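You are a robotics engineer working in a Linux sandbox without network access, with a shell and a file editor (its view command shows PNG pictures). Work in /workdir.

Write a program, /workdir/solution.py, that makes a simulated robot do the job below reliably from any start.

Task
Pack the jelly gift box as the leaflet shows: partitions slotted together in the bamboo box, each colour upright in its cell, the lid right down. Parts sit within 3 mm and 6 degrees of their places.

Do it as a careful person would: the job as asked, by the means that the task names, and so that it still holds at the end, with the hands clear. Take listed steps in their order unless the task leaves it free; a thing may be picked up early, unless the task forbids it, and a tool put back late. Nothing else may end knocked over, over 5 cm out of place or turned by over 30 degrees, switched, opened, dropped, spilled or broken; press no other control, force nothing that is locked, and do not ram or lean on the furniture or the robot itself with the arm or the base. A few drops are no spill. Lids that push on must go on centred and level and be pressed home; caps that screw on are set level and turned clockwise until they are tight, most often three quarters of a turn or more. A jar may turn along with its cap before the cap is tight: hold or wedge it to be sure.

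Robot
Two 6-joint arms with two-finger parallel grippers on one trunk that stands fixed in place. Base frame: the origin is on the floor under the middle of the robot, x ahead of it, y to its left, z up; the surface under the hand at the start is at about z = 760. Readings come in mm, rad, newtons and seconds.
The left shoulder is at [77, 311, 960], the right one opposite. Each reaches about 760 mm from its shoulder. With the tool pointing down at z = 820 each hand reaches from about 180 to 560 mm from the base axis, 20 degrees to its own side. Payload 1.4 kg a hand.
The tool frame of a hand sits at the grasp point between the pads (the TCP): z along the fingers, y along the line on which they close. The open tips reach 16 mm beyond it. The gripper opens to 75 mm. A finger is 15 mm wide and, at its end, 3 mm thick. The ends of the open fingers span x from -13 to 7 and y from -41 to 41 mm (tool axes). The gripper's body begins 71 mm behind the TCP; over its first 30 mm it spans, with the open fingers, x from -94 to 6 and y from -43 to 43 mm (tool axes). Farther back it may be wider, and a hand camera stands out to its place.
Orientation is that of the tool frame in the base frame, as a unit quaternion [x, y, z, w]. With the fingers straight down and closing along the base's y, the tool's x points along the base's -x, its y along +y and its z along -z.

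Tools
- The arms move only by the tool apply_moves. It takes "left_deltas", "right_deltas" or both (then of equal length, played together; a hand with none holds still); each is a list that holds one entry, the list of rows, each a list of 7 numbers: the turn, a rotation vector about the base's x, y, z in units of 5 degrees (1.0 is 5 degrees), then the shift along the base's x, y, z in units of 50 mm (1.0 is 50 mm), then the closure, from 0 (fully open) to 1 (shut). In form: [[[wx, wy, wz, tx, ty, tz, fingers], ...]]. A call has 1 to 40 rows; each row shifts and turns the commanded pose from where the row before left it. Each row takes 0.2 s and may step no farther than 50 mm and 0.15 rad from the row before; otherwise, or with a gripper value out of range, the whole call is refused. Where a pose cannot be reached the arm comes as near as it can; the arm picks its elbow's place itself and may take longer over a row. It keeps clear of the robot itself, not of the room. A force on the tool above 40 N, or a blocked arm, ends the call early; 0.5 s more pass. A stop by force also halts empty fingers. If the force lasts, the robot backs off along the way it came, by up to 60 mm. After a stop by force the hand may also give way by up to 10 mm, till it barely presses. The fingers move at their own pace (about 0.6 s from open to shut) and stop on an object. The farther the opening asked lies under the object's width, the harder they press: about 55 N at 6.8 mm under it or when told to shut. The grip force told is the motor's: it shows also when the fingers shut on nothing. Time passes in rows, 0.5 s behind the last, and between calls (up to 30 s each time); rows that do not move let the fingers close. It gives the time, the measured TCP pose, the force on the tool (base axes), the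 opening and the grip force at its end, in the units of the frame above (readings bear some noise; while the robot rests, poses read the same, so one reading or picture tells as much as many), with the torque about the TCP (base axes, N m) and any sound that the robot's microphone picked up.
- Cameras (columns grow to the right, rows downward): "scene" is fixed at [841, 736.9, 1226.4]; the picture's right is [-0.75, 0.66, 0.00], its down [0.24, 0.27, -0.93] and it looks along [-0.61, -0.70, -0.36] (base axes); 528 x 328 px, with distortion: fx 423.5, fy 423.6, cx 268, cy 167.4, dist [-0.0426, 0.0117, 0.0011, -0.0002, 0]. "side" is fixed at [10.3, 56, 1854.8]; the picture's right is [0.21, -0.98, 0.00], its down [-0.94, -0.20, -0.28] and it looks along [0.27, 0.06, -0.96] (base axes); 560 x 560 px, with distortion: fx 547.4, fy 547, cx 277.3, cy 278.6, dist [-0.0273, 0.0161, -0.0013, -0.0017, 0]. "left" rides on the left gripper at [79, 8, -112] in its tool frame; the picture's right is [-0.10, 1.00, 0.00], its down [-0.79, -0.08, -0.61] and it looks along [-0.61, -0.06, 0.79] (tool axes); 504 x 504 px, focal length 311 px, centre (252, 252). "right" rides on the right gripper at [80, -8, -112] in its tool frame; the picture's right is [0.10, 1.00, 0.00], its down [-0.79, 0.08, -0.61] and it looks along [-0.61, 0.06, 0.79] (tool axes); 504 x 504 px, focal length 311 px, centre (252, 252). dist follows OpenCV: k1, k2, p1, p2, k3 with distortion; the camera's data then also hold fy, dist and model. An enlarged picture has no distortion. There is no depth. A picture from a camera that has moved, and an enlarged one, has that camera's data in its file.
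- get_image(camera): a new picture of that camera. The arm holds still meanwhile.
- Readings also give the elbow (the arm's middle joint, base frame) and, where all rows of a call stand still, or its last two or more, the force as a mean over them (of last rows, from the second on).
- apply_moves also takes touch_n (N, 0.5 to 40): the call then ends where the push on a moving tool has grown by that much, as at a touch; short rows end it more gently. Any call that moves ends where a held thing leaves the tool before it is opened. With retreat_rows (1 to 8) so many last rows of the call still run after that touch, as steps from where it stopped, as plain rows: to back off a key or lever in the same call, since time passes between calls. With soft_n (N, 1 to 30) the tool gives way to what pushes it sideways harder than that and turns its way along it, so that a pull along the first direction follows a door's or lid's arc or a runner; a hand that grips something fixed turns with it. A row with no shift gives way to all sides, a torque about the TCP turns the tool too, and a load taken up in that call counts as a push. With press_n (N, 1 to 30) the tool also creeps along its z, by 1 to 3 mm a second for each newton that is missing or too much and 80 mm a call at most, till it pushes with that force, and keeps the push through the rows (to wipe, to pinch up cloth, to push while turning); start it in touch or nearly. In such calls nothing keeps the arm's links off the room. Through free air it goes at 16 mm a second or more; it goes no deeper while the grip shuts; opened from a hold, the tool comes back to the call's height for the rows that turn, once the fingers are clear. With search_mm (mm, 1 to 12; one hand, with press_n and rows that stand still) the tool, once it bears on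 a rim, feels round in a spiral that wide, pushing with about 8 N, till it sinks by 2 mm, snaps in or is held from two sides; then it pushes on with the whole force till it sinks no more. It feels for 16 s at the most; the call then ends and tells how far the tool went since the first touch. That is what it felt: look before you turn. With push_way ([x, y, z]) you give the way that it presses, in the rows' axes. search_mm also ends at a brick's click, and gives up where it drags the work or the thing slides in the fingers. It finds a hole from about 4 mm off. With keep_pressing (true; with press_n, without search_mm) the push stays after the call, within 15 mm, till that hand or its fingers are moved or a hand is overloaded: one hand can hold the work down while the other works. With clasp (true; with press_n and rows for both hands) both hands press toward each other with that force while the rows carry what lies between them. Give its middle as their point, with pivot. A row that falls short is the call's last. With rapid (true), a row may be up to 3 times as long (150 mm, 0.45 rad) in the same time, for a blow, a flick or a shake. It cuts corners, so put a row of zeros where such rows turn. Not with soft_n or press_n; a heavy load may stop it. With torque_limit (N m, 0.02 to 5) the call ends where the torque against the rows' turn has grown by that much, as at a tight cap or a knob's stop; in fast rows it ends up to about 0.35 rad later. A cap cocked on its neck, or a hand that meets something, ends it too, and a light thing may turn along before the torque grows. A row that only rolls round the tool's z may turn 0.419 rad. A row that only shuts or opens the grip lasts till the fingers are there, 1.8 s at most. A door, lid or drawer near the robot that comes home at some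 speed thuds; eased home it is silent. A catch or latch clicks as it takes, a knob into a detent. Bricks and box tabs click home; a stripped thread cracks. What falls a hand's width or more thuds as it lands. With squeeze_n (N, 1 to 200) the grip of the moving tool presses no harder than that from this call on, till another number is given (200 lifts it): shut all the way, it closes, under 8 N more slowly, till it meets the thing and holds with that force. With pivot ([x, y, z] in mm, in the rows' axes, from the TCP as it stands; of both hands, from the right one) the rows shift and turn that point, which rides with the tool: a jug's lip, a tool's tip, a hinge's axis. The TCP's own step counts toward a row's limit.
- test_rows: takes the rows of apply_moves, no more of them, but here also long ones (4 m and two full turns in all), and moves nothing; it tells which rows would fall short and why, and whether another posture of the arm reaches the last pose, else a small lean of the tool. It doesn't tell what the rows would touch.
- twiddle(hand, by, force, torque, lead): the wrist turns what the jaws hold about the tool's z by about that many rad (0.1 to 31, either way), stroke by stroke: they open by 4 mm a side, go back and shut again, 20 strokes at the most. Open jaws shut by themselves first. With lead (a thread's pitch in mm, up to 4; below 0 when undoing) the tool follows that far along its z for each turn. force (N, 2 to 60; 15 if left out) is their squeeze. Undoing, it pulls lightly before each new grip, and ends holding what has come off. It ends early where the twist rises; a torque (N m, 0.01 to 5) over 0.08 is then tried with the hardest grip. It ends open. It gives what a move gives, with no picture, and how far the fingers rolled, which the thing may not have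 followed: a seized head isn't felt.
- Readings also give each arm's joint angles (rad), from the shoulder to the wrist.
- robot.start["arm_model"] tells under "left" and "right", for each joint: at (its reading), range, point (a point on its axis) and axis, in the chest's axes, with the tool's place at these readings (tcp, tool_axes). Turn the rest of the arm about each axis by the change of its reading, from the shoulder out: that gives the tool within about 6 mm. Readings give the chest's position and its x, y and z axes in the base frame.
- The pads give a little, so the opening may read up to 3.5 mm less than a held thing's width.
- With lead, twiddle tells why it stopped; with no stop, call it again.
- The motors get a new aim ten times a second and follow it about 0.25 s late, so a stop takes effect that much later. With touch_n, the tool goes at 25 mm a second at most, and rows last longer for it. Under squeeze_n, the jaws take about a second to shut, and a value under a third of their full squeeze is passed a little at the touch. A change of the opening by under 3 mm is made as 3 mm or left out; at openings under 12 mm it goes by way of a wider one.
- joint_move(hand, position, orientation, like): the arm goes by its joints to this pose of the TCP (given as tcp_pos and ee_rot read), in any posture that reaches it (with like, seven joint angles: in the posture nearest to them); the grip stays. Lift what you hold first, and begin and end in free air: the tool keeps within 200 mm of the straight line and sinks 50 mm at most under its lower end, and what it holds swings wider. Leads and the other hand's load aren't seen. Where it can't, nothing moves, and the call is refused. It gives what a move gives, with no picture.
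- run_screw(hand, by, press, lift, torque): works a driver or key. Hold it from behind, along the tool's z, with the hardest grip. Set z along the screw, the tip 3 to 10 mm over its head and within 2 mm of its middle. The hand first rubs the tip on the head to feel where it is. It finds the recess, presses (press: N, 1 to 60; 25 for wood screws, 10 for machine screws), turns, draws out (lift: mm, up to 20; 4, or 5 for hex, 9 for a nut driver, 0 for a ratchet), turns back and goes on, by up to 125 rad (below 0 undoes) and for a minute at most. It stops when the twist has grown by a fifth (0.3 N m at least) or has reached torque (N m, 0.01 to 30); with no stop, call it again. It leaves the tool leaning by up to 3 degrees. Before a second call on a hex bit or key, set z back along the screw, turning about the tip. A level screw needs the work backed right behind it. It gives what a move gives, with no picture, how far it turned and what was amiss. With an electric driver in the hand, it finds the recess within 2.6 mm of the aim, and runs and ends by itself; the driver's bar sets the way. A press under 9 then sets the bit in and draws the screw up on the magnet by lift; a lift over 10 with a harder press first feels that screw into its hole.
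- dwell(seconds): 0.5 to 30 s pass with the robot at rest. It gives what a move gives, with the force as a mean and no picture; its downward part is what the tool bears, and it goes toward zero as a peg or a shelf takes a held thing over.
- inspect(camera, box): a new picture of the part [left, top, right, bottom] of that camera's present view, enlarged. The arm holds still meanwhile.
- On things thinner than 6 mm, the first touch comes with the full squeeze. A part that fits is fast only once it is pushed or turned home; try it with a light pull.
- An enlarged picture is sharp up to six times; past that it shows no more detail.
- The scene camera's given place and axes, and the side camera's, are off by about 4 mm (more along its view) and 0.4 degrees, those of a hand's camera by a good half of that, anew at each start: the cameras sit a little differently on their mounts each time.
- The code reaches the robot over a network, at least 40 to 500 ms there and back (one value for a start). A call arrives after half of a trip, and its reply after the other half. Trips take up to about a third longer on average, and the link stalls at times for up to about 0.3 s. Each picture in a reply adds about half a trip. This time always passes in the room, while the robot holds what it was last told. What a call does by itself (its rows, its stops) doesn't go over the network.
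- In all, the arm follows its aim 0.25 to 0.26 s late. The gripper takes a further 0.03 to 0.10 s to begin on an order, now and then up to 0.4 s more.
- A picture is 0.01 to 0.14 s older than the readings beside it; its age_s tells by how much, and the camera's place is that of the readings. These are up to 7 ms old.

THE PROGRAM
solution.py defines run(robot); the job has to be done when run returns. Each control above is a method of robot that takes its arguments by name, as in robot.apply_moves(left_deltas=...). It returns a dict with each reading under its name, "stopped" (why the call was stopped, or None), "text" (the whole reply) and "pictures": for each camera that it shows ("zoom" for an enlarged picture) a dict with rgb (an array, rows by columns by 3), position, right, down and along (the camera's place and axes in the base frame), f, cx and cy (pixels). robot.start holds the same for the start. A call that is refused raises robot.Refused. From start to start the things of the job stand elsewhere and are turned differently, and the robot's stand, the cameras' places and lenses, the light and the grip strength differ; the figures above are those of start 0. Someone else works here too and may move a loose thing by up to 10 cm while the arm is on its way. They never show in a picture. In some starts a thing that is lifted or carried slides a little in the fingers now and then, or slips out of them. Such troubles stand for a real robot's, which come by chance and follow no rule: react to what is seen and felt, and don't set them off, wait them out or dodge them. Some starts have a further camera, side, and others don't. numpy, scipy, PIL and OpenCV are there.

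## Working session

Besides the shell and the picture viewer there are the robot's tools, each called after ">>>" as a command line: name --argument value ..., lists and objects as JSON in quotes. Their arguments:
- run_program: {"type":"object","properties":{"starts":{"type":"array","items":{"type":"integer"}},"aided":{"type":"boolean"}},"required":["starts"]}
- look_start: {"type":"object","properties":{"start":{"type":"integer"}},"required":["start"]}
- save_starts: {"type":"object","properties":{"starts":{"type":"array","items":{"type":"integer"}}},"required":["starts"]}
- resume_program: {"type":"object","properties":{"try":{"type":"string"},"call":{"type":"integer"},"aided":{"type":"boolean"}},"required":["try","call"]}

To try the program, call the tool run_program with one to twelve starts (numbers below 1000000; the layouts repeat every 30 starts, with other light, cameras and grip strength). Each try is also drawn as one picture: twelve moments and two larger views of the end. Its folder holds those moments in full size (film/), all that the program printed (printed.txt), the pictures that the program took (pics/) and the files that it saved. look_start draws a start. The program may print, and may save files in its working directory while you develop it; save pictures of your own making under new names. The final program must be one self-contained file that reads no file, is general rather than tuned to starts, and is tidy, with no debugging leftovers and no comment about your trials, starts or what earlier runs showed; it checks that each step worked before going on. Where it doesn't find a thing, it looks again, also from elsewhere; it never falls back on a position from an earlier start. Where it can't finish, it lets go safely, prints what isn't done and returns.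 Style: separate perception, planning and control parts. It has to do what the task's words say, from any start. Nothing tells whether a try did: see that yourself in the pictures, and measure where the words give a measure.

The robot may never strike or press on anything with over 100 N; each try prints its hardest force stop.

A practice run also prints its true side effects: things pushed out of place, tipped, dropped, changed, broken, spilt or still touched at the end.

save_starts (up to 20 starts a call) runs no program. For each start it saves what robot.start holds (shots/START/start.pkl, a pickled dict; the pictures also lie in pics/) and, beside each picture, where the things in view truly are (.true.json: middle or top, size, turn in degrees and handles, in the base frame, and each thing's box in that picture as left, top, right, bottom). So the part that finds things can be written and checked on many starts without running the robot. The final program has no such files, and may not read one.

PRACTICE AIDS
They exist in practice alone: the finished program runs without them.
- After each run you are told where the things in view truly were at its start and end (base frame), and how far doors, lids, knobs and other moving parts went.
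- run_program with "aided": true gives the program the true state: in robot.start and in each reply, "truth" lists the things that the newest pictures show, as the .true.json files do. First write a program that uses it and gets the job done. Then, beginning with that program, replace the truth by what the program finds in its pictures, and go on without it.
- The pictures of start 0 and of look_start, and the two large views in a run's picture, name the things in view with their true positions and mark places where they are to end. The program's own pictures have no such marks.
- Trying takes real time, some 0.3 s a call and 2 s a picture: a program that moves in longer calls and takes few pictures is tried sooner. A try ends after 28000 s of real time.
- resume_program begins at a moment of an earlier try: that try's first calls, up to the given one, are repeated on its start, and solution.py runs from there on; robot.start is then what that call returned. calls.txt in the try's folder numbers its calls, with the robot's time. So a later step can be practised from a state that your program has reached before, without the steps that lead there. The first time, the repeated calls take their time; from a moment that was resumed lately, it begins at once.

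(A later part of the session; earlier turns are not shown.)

```bash
cd /workdir && wc -l parts/* && cat parts/1_geometry.py parts/2_shapes.py parts/3_perception.py
```

```text
  135 parts/1_geometry.py
  155 parts/2_shapes.py
  339 parts/3_perception.py
  178 parts/4_planning.py
  163 parts/5_control.py
  344 parts/6_job.py
 1314 total
"""Packs the jelly gift box: partitions, then cups by colour, then the lid.

Lengths are in mm and angles in radians, unless a name says degrees. A pose is a 4x4 matrix.
The parts of this file: geometry, shapes, perception, planning, control, and the job itself.
"""
from dataclasses import dataclass

import cv2
import numpy as np
from numpy.linalg import inv, norm
from scipy.optimize import least_squares
from scipy.spatial import ConvexHull
from scipy.spatial.transform import Rotation

DEG = np.pi / 180
TABLE = 760.0


class Trouble(Exception):
    """A step did not come out as planned."""


# ======================================================================================
# Geometry
# ======================================================================================

def frame(rotation=np.eye(3), origin=(0, 0, 0)):
    pose = np.eye(4)
    pose[:3, :3], pose[:3, 3] = rotation, origin
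    return pose


def turn(vector):
    return cv2.Rodrigues(np.asarray(vector, float))[0]


def flat(x, y, z, yaw=0.0):
    """A pose that is turned about the vertical only."""
    return frame(turn([0, 0, yaw]), (x, y, z))


def nudge(step):
    """The pose of a shift (first three numbers) and a rotation vector (last three)."""
    return frame(turn(step[3:]), step[:3])


def raised(pose, height):
    return flat(0, 0, height) @ pose


def at_height(pose, z):
    return raised(pose, z - pose[2, 3])


def carry(pose, points):
    return np.asarray(points, float) @ pose[:3, :3].T + pose[:3, 3]


def gap(goal, start):
    """The shift and the rotation vector that lead from start to goal, in their common frame."""
    rotation = cv2.Rodrigues(goal[:3, :3] @ start[:3, :3].T)[0].ravel()
    return np.concatenate([goal[:3, 3] - start[:3, 3], rotation])


def between(start, goal, part):
    step = gap(goal, start) * part
    return frame(turn(step[3:]) @ start[:3, :3], start[:3, 3] + step[:3])


def wrap(angle, period=2 * np.pi):
    return (angle + period / 2) % period - period / 2


def yaw_of(pose):
    return np.arctan2(pose[1, 0], pose[0, 0])


def tilt_of(pose):
    return np.arccos(np.clip(pose[2, 2], -1, 1))


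def levelled(pose):
    return flat(*pose[:3, 3], yaw_of(pose))


def unit(vectors):
    return vectors / (norm(vectors, axis=-1, keepdims=True) + 1e-12)


def hand_pose(point, yaw=0.0, pitch=0.0):
    """Fingers down. At yaw 0 they close along y, with the camera on the -x side; a positive
    pitch swings their tips away from that side."""
    return frame(turn([0, 0, yaw]) @ turn([0, np.pi - pitch, 0]), point)


class Chain:
    """The kinematics of one arm."""

    JOINTS = [0, 1, 3, 4, 5, 6]

    def __init__(self, start, side):
        model, chest = start["arm_model"][side], np.array(start["chest position"])
        self.zero = np.array(model["at"])[self.JOINTS]
        self.limits = np.array(model["range"])[self.JOINTS]
        self.points = np.array(model["point"])[self.JOINTS] + chest
        self.axes = unit(np.array(model["axis"])[self.JOINTS])
        axes = Rotation.from_matrix(np.array(model["tool_axes"]).T).as_matrix()
        self.tool = frame(axes, model["tcp"] + chest)

    def links(self, joints):
        """The tool's pose, and each joint's axis and a point on it."""
        rotation, shift, axes, points = np.eye(3), np.zeros(3), [], []
        for axis, point, angle in zip(self.axes, self.points, joints - self.zero):
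            axes.append(rotation @ axis)
            points.append(rotation @ point + shift)
            rotation = rotation @ turn(axis * angle)
            shift = points[-1] - rotation @ point
        return frame(rotation, shift) @ self.tool, np.array(axes), np.array(points)

    def pose(self, joints):
        return self.links(joints)[0]

    def solve(self, goal, joints):
        """The joints for a pose, searched from the given ones, and how far they miss it."""
        scale = np.array([1, 1, 1, 200, 200, 200.0])
        for _ in range(25):
            pose, axes, points = self.links(joints)
            error = gap(goal, pose) * scale
            miss = norm(error)
            if miss < 0.01:
                break
            slope = np.c_[np.cross(axes, pose[:3, 3] - points), axes] * scale
            step = np.linalg.solve(slope @ slope.T + (0.01 + 2 * miss) * np.eye(6), slope @ error)
            joints = joints + step * min(1, 0.4 / np.abs(step).max())
        return joints, miss


# ======================================================================================
# Shapes: what the things look like. Each has its origin in the middle of its foot.
# ======================================================================================

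FLOOR = 5.0             # the box's floor, over its foot
RIM = 27.0
PITCH = 52.0            # from cell to cell
CUP_HEIGHT = 38.0
STRIP_HEIGHT = 22.0
LID_HEIGHT = 45.3
BOARD = TABLE + 6
TRAY = TABLE + 4

# How an edge shows: only against the background; also as a crease; as the border of a
# coloured face; as a thin bright line.
OUTLINE, CREASE, BORDER, LINE = range(4)


def block(x, y, z):
    return np.array([[a, b, c] for a in x for b in y for c in z], float)


def circle(radius, z, count):
    angle = np.arange(count) * 2 * np.pi / count
    return np.c_[radius * np.cos(angle), radius * np.sin(angle), np.full(count, z)]


def segment(kind, start, end, inward=(0, 0, 0), spacing=4.0):
    """Samples of a straight edge, as rows of kind, point, direction and the face's side."""
    start, end = np.array(start, float), np.array(end, float)
    count = max(1, int(norm(end - start) / spacing))
    return [np.r_[kind, start + (end - start) * (i + 0.5) / count, unit(end - start), inward]
            for i in range(count)]


def hoop(kind, radius, z, count):
    return [np.r_[kind, p, -p[1] / radius, p[0] / radius, 0, 0, 0, 0] for p in circle(radius, z, count)]


class Shape:
    """Convex solids that hide what is behind them, and edges to look for in a picture."""

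    def __init__(self, solids, edges, outline=None, face=None):
        self.outline, self.face = outline, face
        self.corners = np.vstack(solids)
        planes = [np.unique(ConvexHull(solid).equations.round(5), axis=0) for solid in solids]
        most = max(map(len, planes))
        self.planes = np.array([np.resize(p, (most, 4)) for p in planes])
        edges = np.array(edges)
        self.kind, self.points, self.along, self.inward = edges[:, 0], edges[:, 1:4], edges[:, 4:7], edges[:, 7:]

    def hides(self, eye, points, grown=-0.02):
        """Which points are out of the eye's sight (all in this shape's frame)."""
        normals = self.planes[..., :3].reshape(-1, 3).T
        size = (len(points),) + self.planes.shape[:2]
        room = grown - self.planes[..., 3] - (points @ normals).reshape(size)
        rate = (unit(eye - points) @ normals).reshape(size)
        rate[np.abs(rate) < 1e-9] = 1e-9
        enter = np.where(rate < 0, room / rate, 0.3).max(2)
        leave = np.where(rate > 0, room / rate, 1e9).min(2)
        return (np.maximum(enter, 0.3) < leave).any(1)


def box_shape():
    """A flange, four walls, and liners that leave grooves between them."""
    flange, outer, inner = (115, 63), (109.6, 57.6), (102.5, 50.5)
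    solids, edges = [block((-115, 115), (-63, 63), (2.3, 4.7))], []
    for axis, grooves in ((0, [-PITCH, 0, PITCH]), (1, [0])):
        for sign in (1, -1):
            def at(along, out, z):
                return [along, sign * out, z] if axis == 0 else [sign * out, along, z]

            wall, face = outer[1 - axis], inner[1 - axis]
            profile = [(face + 3.2, 5.4), (wall, 5.4), (wall, 24.1), (wall - 2, RIM), (face + 3.2, RIM)]
            solids.append([at(a, out, z) for a in (1 - outer[axis], outer[axis] - 1) for out, z in profile])
            for size, inset, z in ((flange, 0, 4.7), (flange, 0, 2.3), (outer, 0, 24.1), (outer, 2, RIM)):
                half, out = size[axis] - 4, size[1 - axis] - inset
                edges += segment(OUTLINE, at(-half, out, z), at(half, out, z), spacing=5)
            cuts = [-inner[axis] - 2] + grooves + [inner[axis] + 2]
            for left, right in zip(cuts, cuts[1:]):
                a, b = left + 2, right - 2
                bevel_a, bevel_b = 2 * (left in grooves), 2 * (right in grooves)
                profile = [(a, 5.4), (b, 5.4), (b, RIM - bevel_b), (b - bevel_b, RIM),
                           (a + bevel_a, RIM), (a, RIM - bevel_a)]
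                solids.append([at(u, out, z) for out in (face, face + 3.2) for u, z in profile])
                edges += segment(CREASE, at(a + 3, face, RIM), at(b - 3, face, RIM), spacing=5)
    return Shape([np.array(s, float) for s in solids], edges, outline="wood")


def strip_shape(length, slots):
    """A partition. Its top face, broken by the slots that open upward, is the brightest part."""
    half, top, low = length / 2, STRIP_HEIGHT, 10.7
    solids, edges = [block((-half, half), (-1.5, 1.5), (0, low))], []
    cuts = [-half - 2] + slots + [half + 2]
    for left, right in zip(cuts, cuts[1:]):
        a, b = left + 2, right - 2
        profile = [(a, low if left in slots else 0), (a, top - (3 if left in slots else 2)), (a + 2, top),
                   (b - 2, top), (b, top - (3 if right in slots else 2)), (b, low if right in slots else 0)]
        solids.append(np.array([[x, y, z] for x, z in profile for y in (-1.5, 1.5)]))
        for side in (-1, 1):
            edges += segment(BORDER, (a + 3, 1.5 * side, top), (b - 3, 1.5 * side, top), (0, -side, 0))
        for (x, z), inward in ((profile[1], (1, 0, 1)), (profile[4], (-1, 0, 1))):
            edges += segment(BORDER, (x, -0.6, z), (x, 0.6, z), inward, 0.39)
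    for x in (-half, half):
        edges += segment(BORDER, (x, -0.6, 0), (x, 0.6, 0), (0, 0, 1), 0.59)
    return Shape(solids, edges, face="pale")


def cup_shape():
    solids = [np.vstack([circle(14.5, 0, 16), circle(16, 36, 16)]),
              np.vstack([circle(17.5, 36.5, 16), circle(17.5, CUP_HEIGHT, 16)])]
    return Shape(solids, hoop(LINE, 15.3, CUP_HEIGHT, 60), face="white")


def lid_shape():
    """The lid is clear: only its ribbon and its bow show, and hide what is behind them."""
    solids, edges = [block((-24, 24), (-10, 10), (LID_HEIGHT, 67))], []
    for end in (-1, 1):
        profile = [(10 * end, LID_HEIGHT), (60.5 * end, LID_HEIGHT), (62.3 * end, LID_HEIGHT - 2), (62.3 * end, 1)]
        for a, b in zip(profile, profile[1:]):
            solids.append(np.array([[x, y - end * t, z - t / 2] for x in (-5.9, 5.9) for y, z in (a, b)
                                    for t in (0, 0.3)]))
            edges += segment(OUTLINE, (-4.5, *b), (4.5, *b), spacing=1.5)
            for x in (-5.9, 5.9):
                edges += segment(OUTLINE, (x, *a), (x, *b))
    return Shape(solids, edges, outline="red")


BOX, CUP, LID = box_shape(), cup_shape(), lid_shape()
LONG, SHORT = strip_shape(211, [-PITCH, 0, PITCH]), strip_shape(107, [])


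@dataclass(eq=False)
class Thing:
    name: str
    shape: Shape
    pose: np.ndarray = None     # where it was last seen
    seat: np.ndarray = None     # where it belongs, in the box's frame
    colour: str = None

    def covers(self, point, margin):
        """Whether a point lies over this thing's footprint."""
        return (np.abs(carry(inv(self.pose), point)[:2]) < self.shape.corners[:, :2].max(0) + margin).all()


def packing_list():
    """The leaflet's steps. Seen from above, the box's x runs along its rows from left to right."""
    rows = {PITCH / 2: ("purple", "orange", "green", "red"), -PITCH / 2: ("red", "green", "orange", "purple")}
    parts = [Thing("long partition", LONG, seat=flat(0, 0, FLOOR))]
    parts += [Thing("short partition", SHORT, seat=flat(x, 0, FLOOR, np.pi / 2)) for x in (-PITCH, 0, PITCH)]
    parts += [Thing(row[i] + " cup", CUP, seat=flat((i - 1.5) * PITCH, y, FLOOR), colour=row[i])
              for i in (3, 2, 1, 0) for y, row in rows.items()]
    return parts + [Thing("lid", LID, seat=flat(0, 0, FLOOR))]


# ======================================================================================
# Perception
# ======================================================================================

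# The fingers' outlines in the right hand's picture, shut and fully open.
FINGERS = np.array([
    [[(245, 213), (251, 213), (251, 232), (234, 358), (157, 358), (168, 328), (229, 246)],
     [(257, 214), (262, 215), (274, 252), (310, 305), (345, 360), (248, 360), (253, 232)]],
    [[(167, 205), (174, 207), (174, 232), (155, 358), (15, 358), (43, 315), (138, 240)],
     [(333, 220), (338, 221), (363, 258), (414, 308), (468, 360), (329, 360), (326, 240)]]], float)

CHANNELS = {
    "wood": lambda r, g, b: 0.6 * r + 0.4 * g - b,
    "bright": lambda r, g, b: (r + g + b) / 3,
    "white": lambda r, g, b: np.minimum(np.minimum(r, g), b),
    "pale": lambda r, g, b: np.dstack([b, 1.2 * b - 0.7 * r]),      # against grey, and against wood
    "red": lambda r, g, b: r - (g + b) / 2,
}


def gripper_mask(side, opening, size):
    mask = np.zeros(size, np.uint8)
    for outline in FINGERS[0] + (FINGERS[1] - FINGERS[0]) * opening / 75:
        cv2.fillPoly(mask, [outline.round().astype(np.int32)], 1)
    mask[358:] = 1
    mask = cv2.dilate(mask, cv2.getStructuringElement(cv2.MORPH_ELLIPSE, (15, 15)))
    return (mask if side == "right" else mask[:, ::-1]) > 0


def sample(image, pixels, how=cv2.INTER_LINEAR):
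    grid = pixels.reshape(len(pixels), -1, 2).astype(np.float32)
    values = cv2.remap(image, grid[..., 0], grid[..., 1], how, borderMode=cv2.BORDER_REPLICATE)
    return values.reshape(pixels.shape[:-1] + image.shape[2:])


class View:
    """A hand camera's picture, and where it was taken from."""

    def __init__(self, picture, pose, side, opening):
        self.rgb = picture["rgb"].astype(np.float32)
        self.focal, self.centre = picture["f"], np.array([picture["cx"], picture["cy"]]) - 0.5
        self.pose = pose
        self.masked = gripper_mask(side, opening, self.rgb.shape[:2])

    def channel(self, name):
        return CHANNELS[name](*cv2.split(self.rgb))

    def project(self, points):
        local = carry(inv(self.pose), points)
        return local[..., :2] / np.maximum(local[..., 2:], 1) * self.focal + self.centre

    def shows(self, pixels):
        inside = ((pixels > 3) & (pixels < np.array(self.masked.shape[::-1]) - 4)).all(-1)
        columns, rows = pixels[inside].round().astype(int).T
        inside[inside] = ~self.masked[rows, columns]
        return inside


class Plan:
    """A view redrawn as a map of the level plane at height z."""

    def __init__(self, view, z, centre, radius, cell):
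        steps = np.arange(-radius, radius + cell, cell)
        x, y = np.meshgrid(centre[0] + steps, centre[1] + steps, indexing="ij")
        self.points, self.cell = np.dstack([x, y, np.full_like(x, z)]), cell
        pixels = view.project(self.points)
        self.seen = view.shows(pixels)
        self.rgb = sample(view.rgb, pixels)

    def channel(self, name):
        return CHANNELS[name](*cv2.split(self.rgb))

    def match(self, evidence, pattern, radius, yaws):
        """For each cell, the best agreement of the evidence with a turned pattern, and its yaw."""
        evidence = np.where(self.seen, evidence, 0).astype(np.float32)
        count = int(radius / self.cell)
        x, y = np.mgrid[-count:count + 1, -count:count + 1] * self.cell
        best, best_yaw = np.full(evidence.shape, -np.inf), np.zeros(evidence.shape)
        for yaw in yaws:
            cos, sin = np.cos(yaw), np.sin(yaw)
            kernel = pattern(np.abs(x * cos + y * sin), np.abs(y * cos - x * sin)).astype(np.float32)
            score = cv2.filter2D(evidence, -1, kernel / np.abs(kernel).sum(), borderType=cv2.BORDER_CONSTANT)
            best_yaw[score > best] = yaw
            best = np.maximum(best, score)
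        return best, best_yaw

    def peaks(self, score, least, apart, most):
        """The cells with the highest scores, some way apart."""
        score, found = score.copy(), []
        while len(found) < most and score.max() > least:
            found.append(np.unravel_index(score.argmax(), score.shape))
            score[norm(self.points - self.points[found[-1]], axis=2) < apart] = -np.inf
        return found


def spread(x, y, z, roll_degrees, pitch_degrees, yaw_degrees):
    """How uncertain a pose is, along and about its own axes."""
    return np.array([x, y, z, roll_degrees * DEG, pitch_degrees * DEG, yaw_degrees * DEG])


@dataclass
class Fit:
    pose: np.ndarray
    support: float      # the share of the edge samples in sight that were found
    count: int          # how many were found


def edge_offsets(image, pixels, normals, reach, response):
    """Searches across edges. Gives how far off each one lies, and how strong it is."""
    steps = np.arange(-reach - 2, reach + 2.01, 0.5)
    tangents = normals[:, ::-1] * [1, -1]
    grid = (pixels[:, None, None] + steps[:, None, None] * normals[:, None, None]
            + np.array([-1.5, 0, 1.5])[:, None] * tangents[:, None, None])
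    strength = response(sample(image, grid, cv2.INTER_CUBIC).mean(2))
    steps = steps[3:-3]
    peak = (strength[:, 1:-1] >= strength[:, :-2]) & (strength[:, 1:-1] > strength[:, 2:])
    score = np.where(peak, strength[:, 1:-1] * np.exp(-0.5 * (steps[1:-1] / reach) ** 2), 0)
    best = score.argmax(1) + 1
    before, top, after = (strength[np.arange(len(pixels)), best + i] for i in (-1, 0, 1))
    fine = np.clip(0.5 * (before - after) / np.minimum(before - 2 * top + after, -1e-6), -1, 1)
    return steps[best] + 0.5 * fine, np.where(score.max(1) > 0, top, 0)


def rise(profile):
    return np.atleast_3d(profile[:, 4:-2] - profile[:, 2:-4]).max(2)


def change(profile):
    return norm(profile[:, 4:-2] - profile[:, 2:-4], axis=2)


def ridge(profile):
    sides = profile[:, :-6], profile[:, 6:]
    return profile[:, 3:-3] - (sides[0] + sides[1]) / 2 - 0.35 * np.abs(sides[0] - sides[1])


def in_sight(view, shape, pose, others):
    """Which of a shape's edge samples the view shows."""
    eye, world = view.pose[:3, 3], carry(pose, shape.points)
    seen = view.shows(view.project(world)) & ~shape.hides(carry(inv(pose), eye), shape.points)
    for other in others:
        back = inv(other.pose)
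        seen[seen] = ~other.shape.hides(carry(back, eye), carry(back, world[seen]), 1.0)
    return seen


def edge_normals(view, pose, points, along, inward):
    """Where edge samples lie in the picture, and the directions across them, toward their faces."""
    pixels = view.project(carry(pose, points))
    normals = unit(view.project(carry(pose, points + 0.1 * along)) - pixels)[:, ::-1] * [1, -1]
    normals[(normals * (view.project(carry(pose, points + 0.1 * inward)) - pixels)).sum(1) < 0] *= -1
    return pixels, normals


def find_edges(view, shape, pose, others, reach):
    """Pairs the shape's edge samples in sight with edges in the picture.

    Gives the samples, the pixels found, the edges' normals and weights from 0 to 1."""
    eye, seen = carry(inv(pose), view.pose[:3, 3]), in_sight(view, shape, pose, others)
    kind, points, along, inward = (values[seen] for values in (shape.kind, shape.points, shape.along, shape.inward))
    rays = unit(points - eye)
    aside = unit(np.cross(rays, along))
    outline = np.zeros(len(points), bool)
    for sign in (1, -1) if shape.outline else ():
        free = (kind <= CREASE) & ~shape.hides(eye, points + sign * 0.15 * aside + 80 * rays)
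        inward[free], outline[free] = -sign * aside[free], True
    pixels, normals = edge_normals(view, pose, points, along, inward)
    offsets, weights = np.zeros(len(points)), np.full(len(points), np.nan)
    coarse = reach > 5
    for chosen, channel, response in ((outline, shape.outline, rise), (kind == BORDER, shape.face, rise),
                                      (kind == LINE, shape.face, ridge),
                                      ((kind == CREASE) & ~outline & (reach < 3), None, change)):
        if chosen.any():
            image = view.channel(channel) if channel else view.rgb
            if coarse and channel == "wood":
                image = cv2.GaussianBlur(2 * np.clip(image, -10, 40), (0, 0), 1)
            offsets[chosen], strength = edge_offsets(image, pixels[chosen], normals[chosen], reach, response)
            weights[chosen] = np.clip(strength / 20, 0, 1) ** 2
    used = ~np.isnan(weights)
    return points[used], (pixels + offsets[:, None] * normals)[used], normals[used], weights[used]


def fit_pose(view, shape, guess, doubt, others=(), reach=8.0, start=None):
    """Moves a shape, held to a guess by the given doubt, onto its edges in the picture."""
    pose = guess if start is None else start
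    for reach in [reach / 2 ** i for i in range(6) if reach / 2 ** i > 2.4] + [2.0, 2.0]:
        points, pixels, normals, weights = find_edges(view, shape, pose, others, reach)
        if len(points) < 8:
            return Fit(guess, 0.0, 0)
        for step in range(5):
            seen_as = inv(view.pose) @ pose
            local = carry(seen_as, points)
            misses = ((view.project(carry(pose, points)) - pixels) * normals).sum(1)
            pull = np.c_[normals, -(normals * local[:, :2]).sum(1) / local[:, 2]] * view.focal / local[:, 2:]
            pull = pull @ seen_as[:3, :3]
            slope = np.c_[pull, np.cross(points, pull)]
            trust = weights / (1 + (misses / (reach / 4 if step else reach)) ** 2) ** 2 / (reach / 2)
            drift = gap(inv(guess) @ pose, np.eye(4))
            pose = pose @ nudge(-np.linalg.solve(slope.T @ (slope * trust[:, None]) + np.diag(doubt ** -2.0),
                                                 slope.T @ (trust * misses) + drift / doubt ** 2))
    found = (np.abs(misses) < 0.9) & (weights > 0.1)
    return Fit(pose, found.mean(), found.sum())


def fit_strip(view, shape, guess, doubt, others=(), reach=8.0):
    """Like fit_pose. A partition's few cross edges lie close together and look alike, so its
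    place along its length is first searched for with all of them at once."""
    pose = fit_pose(view, shape, guess, np.r_[0.01, doubt[1:]], others, reach).pose
    cross = in_sight(view, shape, pose, others) & (shape.along[:, 1] > 0.5) & (shape.points[:, 2] > 0)
    if cross.any():
        image, shifts, scores = view.channel(shape.face), np.arange(-3 * doubt[0], 3 * doubt[0], 0.1), []
        for shift in shifts:
            pixels, normals = edge_normals(view, pose @ flat(shift, 0, 0),
                                           shape.points[cross], shape.along[cross], shape.inward[cross])
            sides = sample(image, pixels[:, None] + np.array([-0.7, 0.7])[:, None] * normals[:, None])
            contrast = (sides[:, 1] - sides[:, 0]).max(1).clip(0)
            scores.append(np.sqrt(contrast + 4).sum() - (shift / doubt[0]) ** 2)
        pose = pose @ flat(shifts[np.argmax(scores)], 0, 0)
    return fit_pose(view, shape, guess, doubt, others, 2.0, start=pose)


def box_candidates(view, centre, radius):
    """Rough poses of wood-coloured rectangles of the box's size."""
    def pattern(u, v):
        outside = np.maximum(u - 115, v - 63)
        return (outside < -4) - 1.5 * ((outside > 8) & (outside < 28))

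    plan = Plan(view, TABLE + 12, centre, radius + 150, 4.0)
    wood = plan.channel("wood") / (plan.channel("bright") + 10)
    score, yaw = plan.match(np.clip((wood - 0.25) * 10, -1, 1), pattern, 170, np.arange(-180, 0, 4) * DEG)
    return [flat(*plan.points[cell][:2], TABLE, yaw[cell]) for cell in plan.peaks(score, 0.45, 60, 3)]


def strip_candidates(view, shape, centre, radius, z):
    """Rough poses of thin, pale bars of a partition's length."""
    half = shape.corners[:, 0].max()

    def pattern(u, v):
        return ((u < half - 2) * ((v < 1.6) - 0.3 * ((v > 4) & (v < 8)))
                - 1.5 * ((u > half + 3) & (u < half + 16) & (v < 1.6)))

    plan = Plan(view, z + STRIP_HEIGHT, centre, radius + half, 1.5)
    bright = plan.channel("bright")
    pale = (bright - cv2.morphologyEx(bright, cv2.MORPH_OPEN, np.ones((6, 6)))) / 12 - 1.5
    evidence = np.clip(np.minimum(pale, plan.channel("wood") / 5), -1, 1)
    score, yaw = plan.match(evidence, pattern, half + 16, np.arange(-180, 0, 110 / half) * DEG)
    return [flat(*plan.points[cell][:2], z, yaw[cell]) for cell in plan.peaks(score, 0.4, 20, 24)]


def lid_candidates(view, centre, radius, z):
    """Rough poses of red bands with a bow across their middle."""
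    def pattern(u, v):
        return (((u < 5) & (v < 58)) | ((u < 20) & (v < 7))) - 0.4 * ((u > 10) & (u < 24) & (v > 22) & (v < 60))

    plan = Plan(view, z + LID_HEIGHT, centre, radius + 60, 2.0)
    red, green, blue = cv2.split(plan.rgb)
    evidence = np.clip(((red - np.maximum(green, blue)) - 2 * np.abs(green - blue)) / (red + 20) * 10 - 1.5, -1, 1)
    score, yaw = plan.match(evidence, pattern, 66, np.arange(-180, 0, 3) * DEG)
    return [flat(*plan.points[cell][:2], z, yaw[cell]) for cell in plan.peaks(score, 0.5, 40, 3)]


def cup_candidates(view, centre, radius, z):
    """Rough poses of the white rings that are printed on the cups' tops."""
    def pattern(u, v):
        r = np.hypot(u, v)
        return (np.abs(r - 15.3) < 0.7) - 0.5 * (np.abs(r - 12.8) < 0.9)

    plan = Plan(view, z + CUP_HEIGHT, centre, radius + 20, 0.8)
    white = plan.channel("white")
    line = white - cv2.morphologyEx(white, cv2.MORPH_OPEN, np.ones((5, 5)))
    score, _ = plan.match(np.clip(line / 10 - 1, -1, 1), pattern, 17, [0])
    return [flat(*plan.points[cell][:2], z) for cell in plan.peaks(score, 0.35, 25, 16)]


def cup_colour(view, pose):
    """The name of the colour of a cup's top, or None if it has none."""
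    pixels = view.project(carry(pose, np.vstack([circle(r, CUP_HEIGHT, 24) for r in (9, 11, 13)])))
    colour = np.median(sample(view.rgb, pixels[:, None])[view.shows(pixels), 0], axis=0)
    hue, saturation, _ = cv2.cvtColor(colour.reshape(1, 1, 3).astype(np.float32), cv2.COLOR_RGB2HSV)[0, 0]
    names = ((13, "red"), (65, "orange"), (170, "green"), (245, "blue"), (325, "purple"), (361, "red"))
    return next(name for limit, name in names if hue < limit) if saturation > 0.18 else None


def refit(view, shape, guess, doubt, others=(), reach=8.0):
    """The pose of a thing that is close to the guess, or None if the picture does not bear it out."""
    fit = (fit_strip if shape in (LONG, SHORT) else fit_pose)(view, shape, guess, doubt, others, reach)
    note(view, shape, fit, guess) #DEV
    return fit.pose if fit.support > 0.65 and fit.count > (40 if shape is BOX else 6) else None


def spot(view, thing, centre, radius, z, others):
    """The poses of all things of that kind which stand upright at about the height z."""
    if thing.shape is CUP:
        guesses, doubt, reach = cup_candidates(view, centre, radius, z), spread(4, 4, 3, 0.5, 0.5, 0.1), 3
    elif thing.shape is LID:
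        guesses, doubt, reach = lid_candidates(view, centre, radius, z), spread(5, 5, 3, 2, 2, 3), 12
    else:
        guesses, doubt, reach = strip_candidates(view, thing.shape, centre, radius, z), spread(3, 3, 2, 0.3, 0.3, 2), 6
    found = []
    for guess in guesses:
        if not any(other.covers(guess[:3, 3], 8) for other in found + list(others)):
            pose = refit(view, thing.shape, guess, doubt, (), reach)
            if pose is not None and (thing.colour is None or cup_colour(view, pose) == thing.colour):
                found.append(Thing(thing.name, thing.shape, pose))
    return [other.pose for other in found]


def spot_box(view, centre, others=()):
    """The box's pose, when it may be anywhere in the picture, or None."""
    for guess in box_candidates(view, centre, 200):
        pose = refit(view, BOX, guess, spread(20, 20, 20, 5, 5, 5), others, reach=40)
        if pose is not None:
            return pose
    return None


def calibrate(arms, sightings, box):
    """Finds the joints' zero errors, the cameras' mounts and the box, from looks at the box.

    A sighting is an arm, its joint readings, its slack, and the box's pose in its camera."""
    doubt = np.r_[np.full(6, 3 * DEG), spread(2, 2, 2, 0.3, 0.3, 0.3)]
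    noise = spread(0.5, 0.5, 0.7, 0.15, 0.15, 0.1)

    def unpack(numbers):
        errors = numbers[4:].reshape(len(arms), 12)
        moved = flat(*numbers[:3]) @ box @ flat(0, 0, 0, numbers[3] * DEG)
        return moved, errors, dict(zip(arms, errors * doubt))

    def misses(numbers):
        pose, errors, of = unpack(numbers)
        seen = [arm.chain.pose(joints + of[arm][:6] + slack) @ arm.design_mount @ nudge(of[arm][6:]) @ local
                for arm, joints, slack, local in sightings]
        return np.r_[np.ravel([gap(s, pose) / noise for s in seen]), errors.ravel(), numbers[2] / 1.0]

    result = least_squares(misses, np.zeros(4 + 12 * len(arms)), loss="soft_l1", f_scale=2.0)
    pose, _, of = unpack(result.x)
    return pose, of, np.sqrt(np.mean(result.fun[:6 * len(sightings)] ** 2))
```

```bash
cd /workdir && cat parts/4_planning.py parts/5_control.py
```

```text
# ======================================================================================
# Planning
# ======================================================================================

TRANSIT = TABLE + 112       # the tool's height for moves across the table


# ---- Postures and paths ----

def bearing(chain, point):
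    """The direction from the arm's foot to a point."""
    away = point[:2] - chain.points[0, :2]
    return np.arctan2(away[1], away[0])


def posture(chain, pose, room=1.0):
    """The joints for a pose with the elbow up, or None if they leave too little room to their limits."""
    swing = bearing(chain, pose[:3, 3])
    roll = wrap(swing - yaw_of(pose) + np.pi)
    joints, miss = chain.solve(pose, np.array([swing, 0.7, 1.2, 1.0, 1.57, roll]))
    free = np.minimum(joints - chain.limits[:, 0], chain.limits[:, 1] - joints)
    return joints if miss < 0.1 and free.min() > 0.1 * room and joints[2] > 0.45 * room else None


def line(chain, joints, goal, step):
    """Joints along the straight line to a pose, at most step mm apart."""
    start = chain.pose(joints)
    way = gap(goal, start)
    count = int(np.ceil(max(norm(way[:3]), norm(way[3:]) * 330, 0.01) / step))
    path = []
    for i in range(count):
        joints, miss = chain.solve(between(start, goal, (i + 1) / count), joints)
        if miss > 1:
            raise Trouble("a pose is out of reach")
        path.append(joints)
    return path


def swing_path(chain, joints, end):
    """Joints along an even sweep between two postures that does not dip on the way."""
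    first, last = chain.pose(joints), chain.pose(end)
    way = gap(last, first)
    count = int(np.ceil(max(norm(way[:3]) / 30, norm(way[3:]) / 0.09, np.abs(end - joints).max() / 0.1, 1)))
    path = []
    for part in np.arange(1, count + 1) / count:
        mean = joints + (end - joints) * part
        path.append(chain.solve(at_height(chain.pose(mean), first[2, 3] + way[2] * part), mean)[0])
    return path


# ---- Views ----

def facing(point, distance, yaw, pitch, roll=0.0):
    """The hand's pose that shows a point at a distance, clear of the fingers in the picture."""
    pose = hand_pose(point, yaw, pitch) @ nudge([0, 0, 0, roll, 0, 0])
    return pose @ flat(0.25 * distance - 80, 0, 112 - 0.97 * distance)


def viewpoint(arm, point, distance, swing, pitch_degrees):
    """The view of a point that comes nearest to the wanted one and is within reach, or None."""
    for share in (1, 0.5):
        for pitch in sorted(range(-30, 51, 5), key=lambda p: abs(p - pitch_degrees)):
            pose = facing(point, distance, bearing(arm.chain, point) + share * swing, pitch * DEG)
            if pose[2, 3] > TABLE + 100 and arm.reaches(pose):
                return pose
    return None


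def calibration_views(chain, box, count):
    """Views of the box from postures as different as can be, in the order of the wrist's roll."""
    centre = box[:3, 3] + [0, 0, 15]
    poses = [facing(centre, distance, bearing(chain, centre) + swing * DEG, pitch * DEG, roll * DEG)
             for distance in (220, 290) for swing in (-65, -30, 0, 30, 65)
             for pitch in (0, 18, 36) for roll in (-15, 15)]
    options = [(pose, posture(chain, pose)) for pose in poses if pose[2, 3] > TABLE + 115 and nearness(pose) > 190]
    options = [option for option in options if option[1] is not None]
    scale = np.array([3, 2, 1.5, 2, 2, 1])
    chosen = options[:1]
    while len(chosen) < min(count, len(options)):
        chosen.append(max(options, key=lambda o: min(norm((o[1] - c[1]) * scale) for c in chosen)))
    return [pose for pose, joints in sorted(chosen, key=lambda c: c[1][5])]


def nearness(pose):
    """The least x of a hand's tips, camera and heel: the robot's own body lies that way."""
    return carry(pose, [(0, 0, 0), (80, 0, -112), (-94, 0, -85)])[:, 0].min()


# ---- Grips ----

@dataclass
class Handling:
    """How a kind of part is held and carried."""
    opening: float          # of the fingers, on the way down to it
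    release: float          # of the fingers, in the box
    squeeze: float
    widths: tuple           # the openings that show that it is held
    carry_height: float     # of its foot
    hover: np.ndarray       # its pose over its seat, from which it goes in
    grips: list             # poses of the hand in the part's frame, the best first
    easy: int               # so many of them are upright enough to be content with


def grip_at(point, yaw, pitch_degrees, depth):
    """The hand's pose that puts a spot on the pads, so far beyond the TCP, at the point."""
    return hand_pose(point, yaw, pitch_degrees * DEG) @ flat(2, 0, -depth)


def entry(shape, along, far, near):
    """A partition's pose over its seat: shifted along itself, its ends' feet at these heights."""
    length = 2 * shape.corners[:, 0].max()
    return nudge([along, 0, (far + near) / 2, 0, np.arcsin((near - far) / length), 0])


STRIP_GRIPS = [grip_at((x, 0, 17), 0, pitch, 10) for x in (18, -18) for pitch in (5, 12, 19, 26, 33)]
CUP_GRIPS = [grip_at((0, 0, 36), 0, pitch, 7) for pitch in (15, 20, 25, 30, 35, 8, 40)]
LID_GRIPS = [grip_at((0, 0, 58), yaw, pitch, 9) for yaw in (np.pi / 2, 0) for pitch in range(5, 36, 5)]
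BOX_GRIPS = [grip_at((106, -25, 22), np.pi / 2, pitch, 10) for pitch in range(5, 41, 5)]
HANDLING = {
    LONG: Handling(15, 15, 200, (1.2, 4.5), TABLE + 82, entry(LONG, -1.25, 27, 36), STRIP_GRIPS, 3),
    SHORT: Handling(15, 15, 200, (1.2, 4.5), TABLE + 82, entry(SHORT, -1.25, 27, 36), STRIP_GRIPS, 4),
    CUP: Handling(54, 46, 12, (27, 38), TABLE + 58, flat(0, 0, 6), CUP_GRIPS, 5),
    LID: Handling(70, 70, 25, (14, 52), TABLE + 60, flat(0, 0, 30), LID_GRIPS, 4),
}


def turnings(chain, shape, pose):
    """The poses in which a thing looks the same."""
    if shape is CUP:
        ahead = bearing(chain, pose[:3, 3]) - yaw_of(pose)
        return [pose @ flat(0, 0, 0, ahead + swing * DEG) for swing in (0, 25, -25, 50, -50, 80, -80)]
    return [pose, pose @ flat(0, 0, 0, np.pi)]


def suited(arm, shape, pose, grip, room=1.0):
    """The turning of a pose at which the arm can hold a part by that grip and lift it, or None."""
    def twist(option):
        return abs(wrap(yaw_of(option @ grip) + np.pi - bearing(arm.chain, option[:3, 3])))

    for option in sorted(turnings(arm.chain, shape, pose), key=twist):
        lifted = at_height(option @ HANDLING[shape].hover, HANDLING[shape].carry_height) @ grip
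        if arm.reaches(at_height(lifted, max(lifted[2, 3], TRANSIT)), option @ grip, room=room):
            return option
    return None


def plan_transfer(arms, shape, places, goal):
    """An arm, one of the places where such a part stands, and a grip that also suits the goal; or None."""
    for arm in arms:
        for grip in HANDLING[shape].grips:
            if suited(arm, shape, goal, grip) is not None:
                for place in places:
                    start = suited(arm, shape, place, grip)
                    if start is not None:
                        return arm, start, grip
    return None


def at_ease(arm, shape, seat):
    """Whether the arm reaches a seat with a grip that is upright enough."""
    handling = HANDLING[shape]
    return any(suited(arm, shape, seat, grip) is not None for grip in handling.grips[:handling.easy])


def near_place(long_partition):
    """The place for the box that is handiest for both arms: beside the board, toward the robot."""
    board = flat(*long_partition[:2, 3], TABLE, wrap(yaw_of(long_partition) + np.pi / 2, np.pi) - np.pi / 2)
    return board @ flat(-273, max(-60, 385 - board[0, 3]), 0)


def offset(thing, seat):
    """How far a thing's farthest corner is from where its seat puts it, sideways and in height."""
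    local = inv(seat) @ thing.pose
    spare = yaw_of(local) if thing.shape is CUP else yaw_of(local) - wrap(yaw_of(local), np.pi)
    errors = carry(local @ flat(0, 0, 0, -spare), thing.shape.corners) - thing.shape.corners
    return norm(errors[:, :2], axis=1).max(), np.abs(errors[:, 2]).max()


# ======================================================================================
# Control
# ======================================================================================

def camera_pose(picture):
    axes = np.c_[picture["right"], picture["down"], picture["along"]]
    return frame(Rotation.from_matrix(axes).as_matrix(), picture["position"])


class Arm:
    """One arm with its hand and camera. Poses and joints are true ones, not the readings.

    A joint trails its command by a dead band of friction, so the command leads the wanted
    angle in the direction of travel."""

    FRICTION = np.array([4, 15, 10, 7, 7, 8]) * 1e-3
    BACKLASH = np.array([0.12 * DEG, 0, 0, 0, 0, 0])
    RUN_UP = np.array([9, 10, 10, 12, 14, 16]) * 1e-3       # travel that gets a joint sliding evenly

    def __init__(self, robot, side):
        self.robot, self.side = robot, side
        self.chain = Chain(robot.start, side)
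        self.errors = np.zeros(12)                          # the joints' zeros, the camera's mount
        self.heading = np.zeros(6)                          # each joint's last direction, -1 to 1
        self.closure = 0.0
        self._note(robot.start)
        self.command = self.chain.pose(self.reading)
        self.design_mount = inv(self.command) @ camera_pose(robot.start["pictures"][side])
        self.aim = self.joints

    @property
    def slack(self):
        return -self.BACKLASH * self.heading

    @property
    def joints(self):
        return self.reading + self.errors[:6] + self.slack

    @property
    def pose(self):
        return self.chain.pose(self.joints)

    def correct(self, errors):
        self.aim = self.aim + errors[:6] - self.errors[:6]
        self.errors = errors

    def _note(self, reply):
        tool = frame(Rotation.from_quat(reply[self.side + "_ee_rot"]).as_matrix(), reply[self.side + "_tcp_pos"])
        self.reading = self.chain.solve(tool, np.array(reply[self.side + "_joint angles"])[Chain.JOINTS])[0]
        self.opening = reply[self.side + "_gripper_width"]
        self.force = np.array(reply[self.side + "_contact_force"])

    def _row(self, step):
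        return np.r_[step[3:] / (5 * DEG), step[:3] / 50, self.closure].tolist()

    def _start_afresh(self):
        """After a stop, the command is where the arm has got to."""
        self.aim = self.joints
        self.command = self.chain.pose(self.reading + self.FRICTION * self.heading)

    def reaches(self, *poses, room=1.0):
        """Whether the joints allow these poses and the robot's own body leaves room for them."""
        postures = [posture(self.chain, pose, room) for pose in poses]
        if any(joints is None for joints in postures):
            return False
        if min(map(nearness, poses)) > 260:
            return True
        stops = [flat(-5 * room, 0, 0) @ self.chain.pose(joints - self.errors[:6]) for joints in postures]
        stops = [self.command, flat(max(340 - stops[0][0, 3], 0), 0, 0) @ stops[0]] + stops
        rows = [self._row(gap(end, start)) for start, end in zip(stops, stops[1:])]
        return "body" not in self.robot.test_rows(**{self.side + "_deltas": [rows]})["text"]

    def _play(self, rows, **options):
        for first in range(0, len(rows), 40):
            reply = self.robot.apply_moves(**{self.side + "_deltas": [rows[first:first + 40]]}, **options)
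            self._note(reply)
            if reply["stopped"]:
                print("STOP", reply["stopped"], reply["text"]) #DEV
                self._start_afresh()
                raise Trouble("the %s arm stopped: %s" % (self.side, reply["stopped"]))

    def follow(self, path):
        """Takes the joints through a path, a row for each of its points."""
        rows = []
        for joints in path:
            self.heading = np.clip(self.heading + (joints - self.aim) / 7e-4, -1, 1)
            self.aim = joints
            command = self.chain.pose(joints - self.errors[:6] - self.slack + self.FRICTION * self.heading)
            step = gap(command, self.command)
            parts = int(max(norm(step[:3]) / 48, norm(step[3:]) / 0.145)) + 1
            rows += [self._row(step / parts)] * parts
            self.command = command
        self._play(rows)

    @property
    def lag(self):
        """The shift and the turn by which the hand falls short of its aim."""
        return gap(self.chain.pose(self.aim), self.pose)

    def arrive(self):
        """Checks a move through free air, and adds a share of what it fell short to all later ones."""
        step = -0.6 * self.lag
        if norm(self.lag[:3]) > 30:
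            log("SHORT", self.lag) #DEV
            self._start_afresh()
            raise Trouble("the %s arm fell short" % self.side)
        self.command = frame(turn(step[3:]) @ self.command[:3, :3], self.command[:3, 3] + step[:3])

    def slide(self, goal, step=5.0):
        """Moves the hand along a straight line."""
        self.follow(line(self.chain, self.aim, goal, step))

    def lift(self, height, step=5.0):
        self.slide(raised(self.chain.pose(self.aim), height), step)

    def travel(self, goal, height=TRANSIT):
        """Goes up to a safe height, across, and down to the goal."""
        here = self.chain.pose(self.aim)
        above = at_height(goal, max(height, goal[2, 3]))
        end = posture(self.chain, above, room=0.3)
        if end is None:
            raise Trouble("a pose is out of reach")
        path = line(self.chain, self.aim, at_height(here, max(height, here[2, 3])), 15)
        path += swing_path(self.chain, path[-1], end)
        self.follow(path + line(self.chain, end, goal, 15))
        self.arrive()

    def stroke(self, goal, rise=16.0):
        """Comes down to the goal from above. Every joint runs up to its angle the same way each
        time, so that a stroke's shortfall repeats and can be taken out of the next one."""
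        path = line(self.chain, self.aim, raised(goal, rise), 8)
        down = np.array([path[-1]] + line(self.chain, path[-1], goal, rise / 4.99))
        travel = down[-1] - down[0]
        way = np.where(travel < -2e-3, -1, 1)
        extra = way * np.maximum(self.RUN_UP - way * travel, 0)
        fade = np.linspace(1, 0, len(down))[:, None]
        self.follow(path[:-1] + [down[0] - extra] + list(down - extra * fade))
        self.arrive()

    def miss(self, goal, points=((0, 0, 0),)):
        """How far the given points of the hand are from where the goal puts them; height counts less."""
        return norm((carry(self.pose, points) - carry(goal, points)) * [1, 1, 0.3], axis=1).max()

    def settle(self, goal, within, points=((0, 0, 0),), tries=5):
        for _ in range(tries):
            self.stroke(goal)
            log("stroke %.1f" % self.miss(goal, points), self.lag * [1, 1, 1, 1e3, 1e3, 1e3]) #DEV
            if self.miss(goal, points) < within:
                break

    def grip(self, opening, squeeze=None):
        self.closure = 1 - opening / 75
        self._play([[0.0] * 6 + [self.closure]] * 2, **({"squeeze_n": squeeze} if squeeze else {}))

    def look(self):
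        reply = self.robot.get_image(camera=self.side)
        picture = reply["pictures"][self.side]
        self.reading = self.chain.solve(camera_pose(picture) @ inv(self.design_mount), self.reading)[0]
        view = View(picture, self.pose @ self.design_mount @ nudge(self.errors[6:]), self.side, self.opening)
        keep(view, self, reply) #DEV
        return view
```

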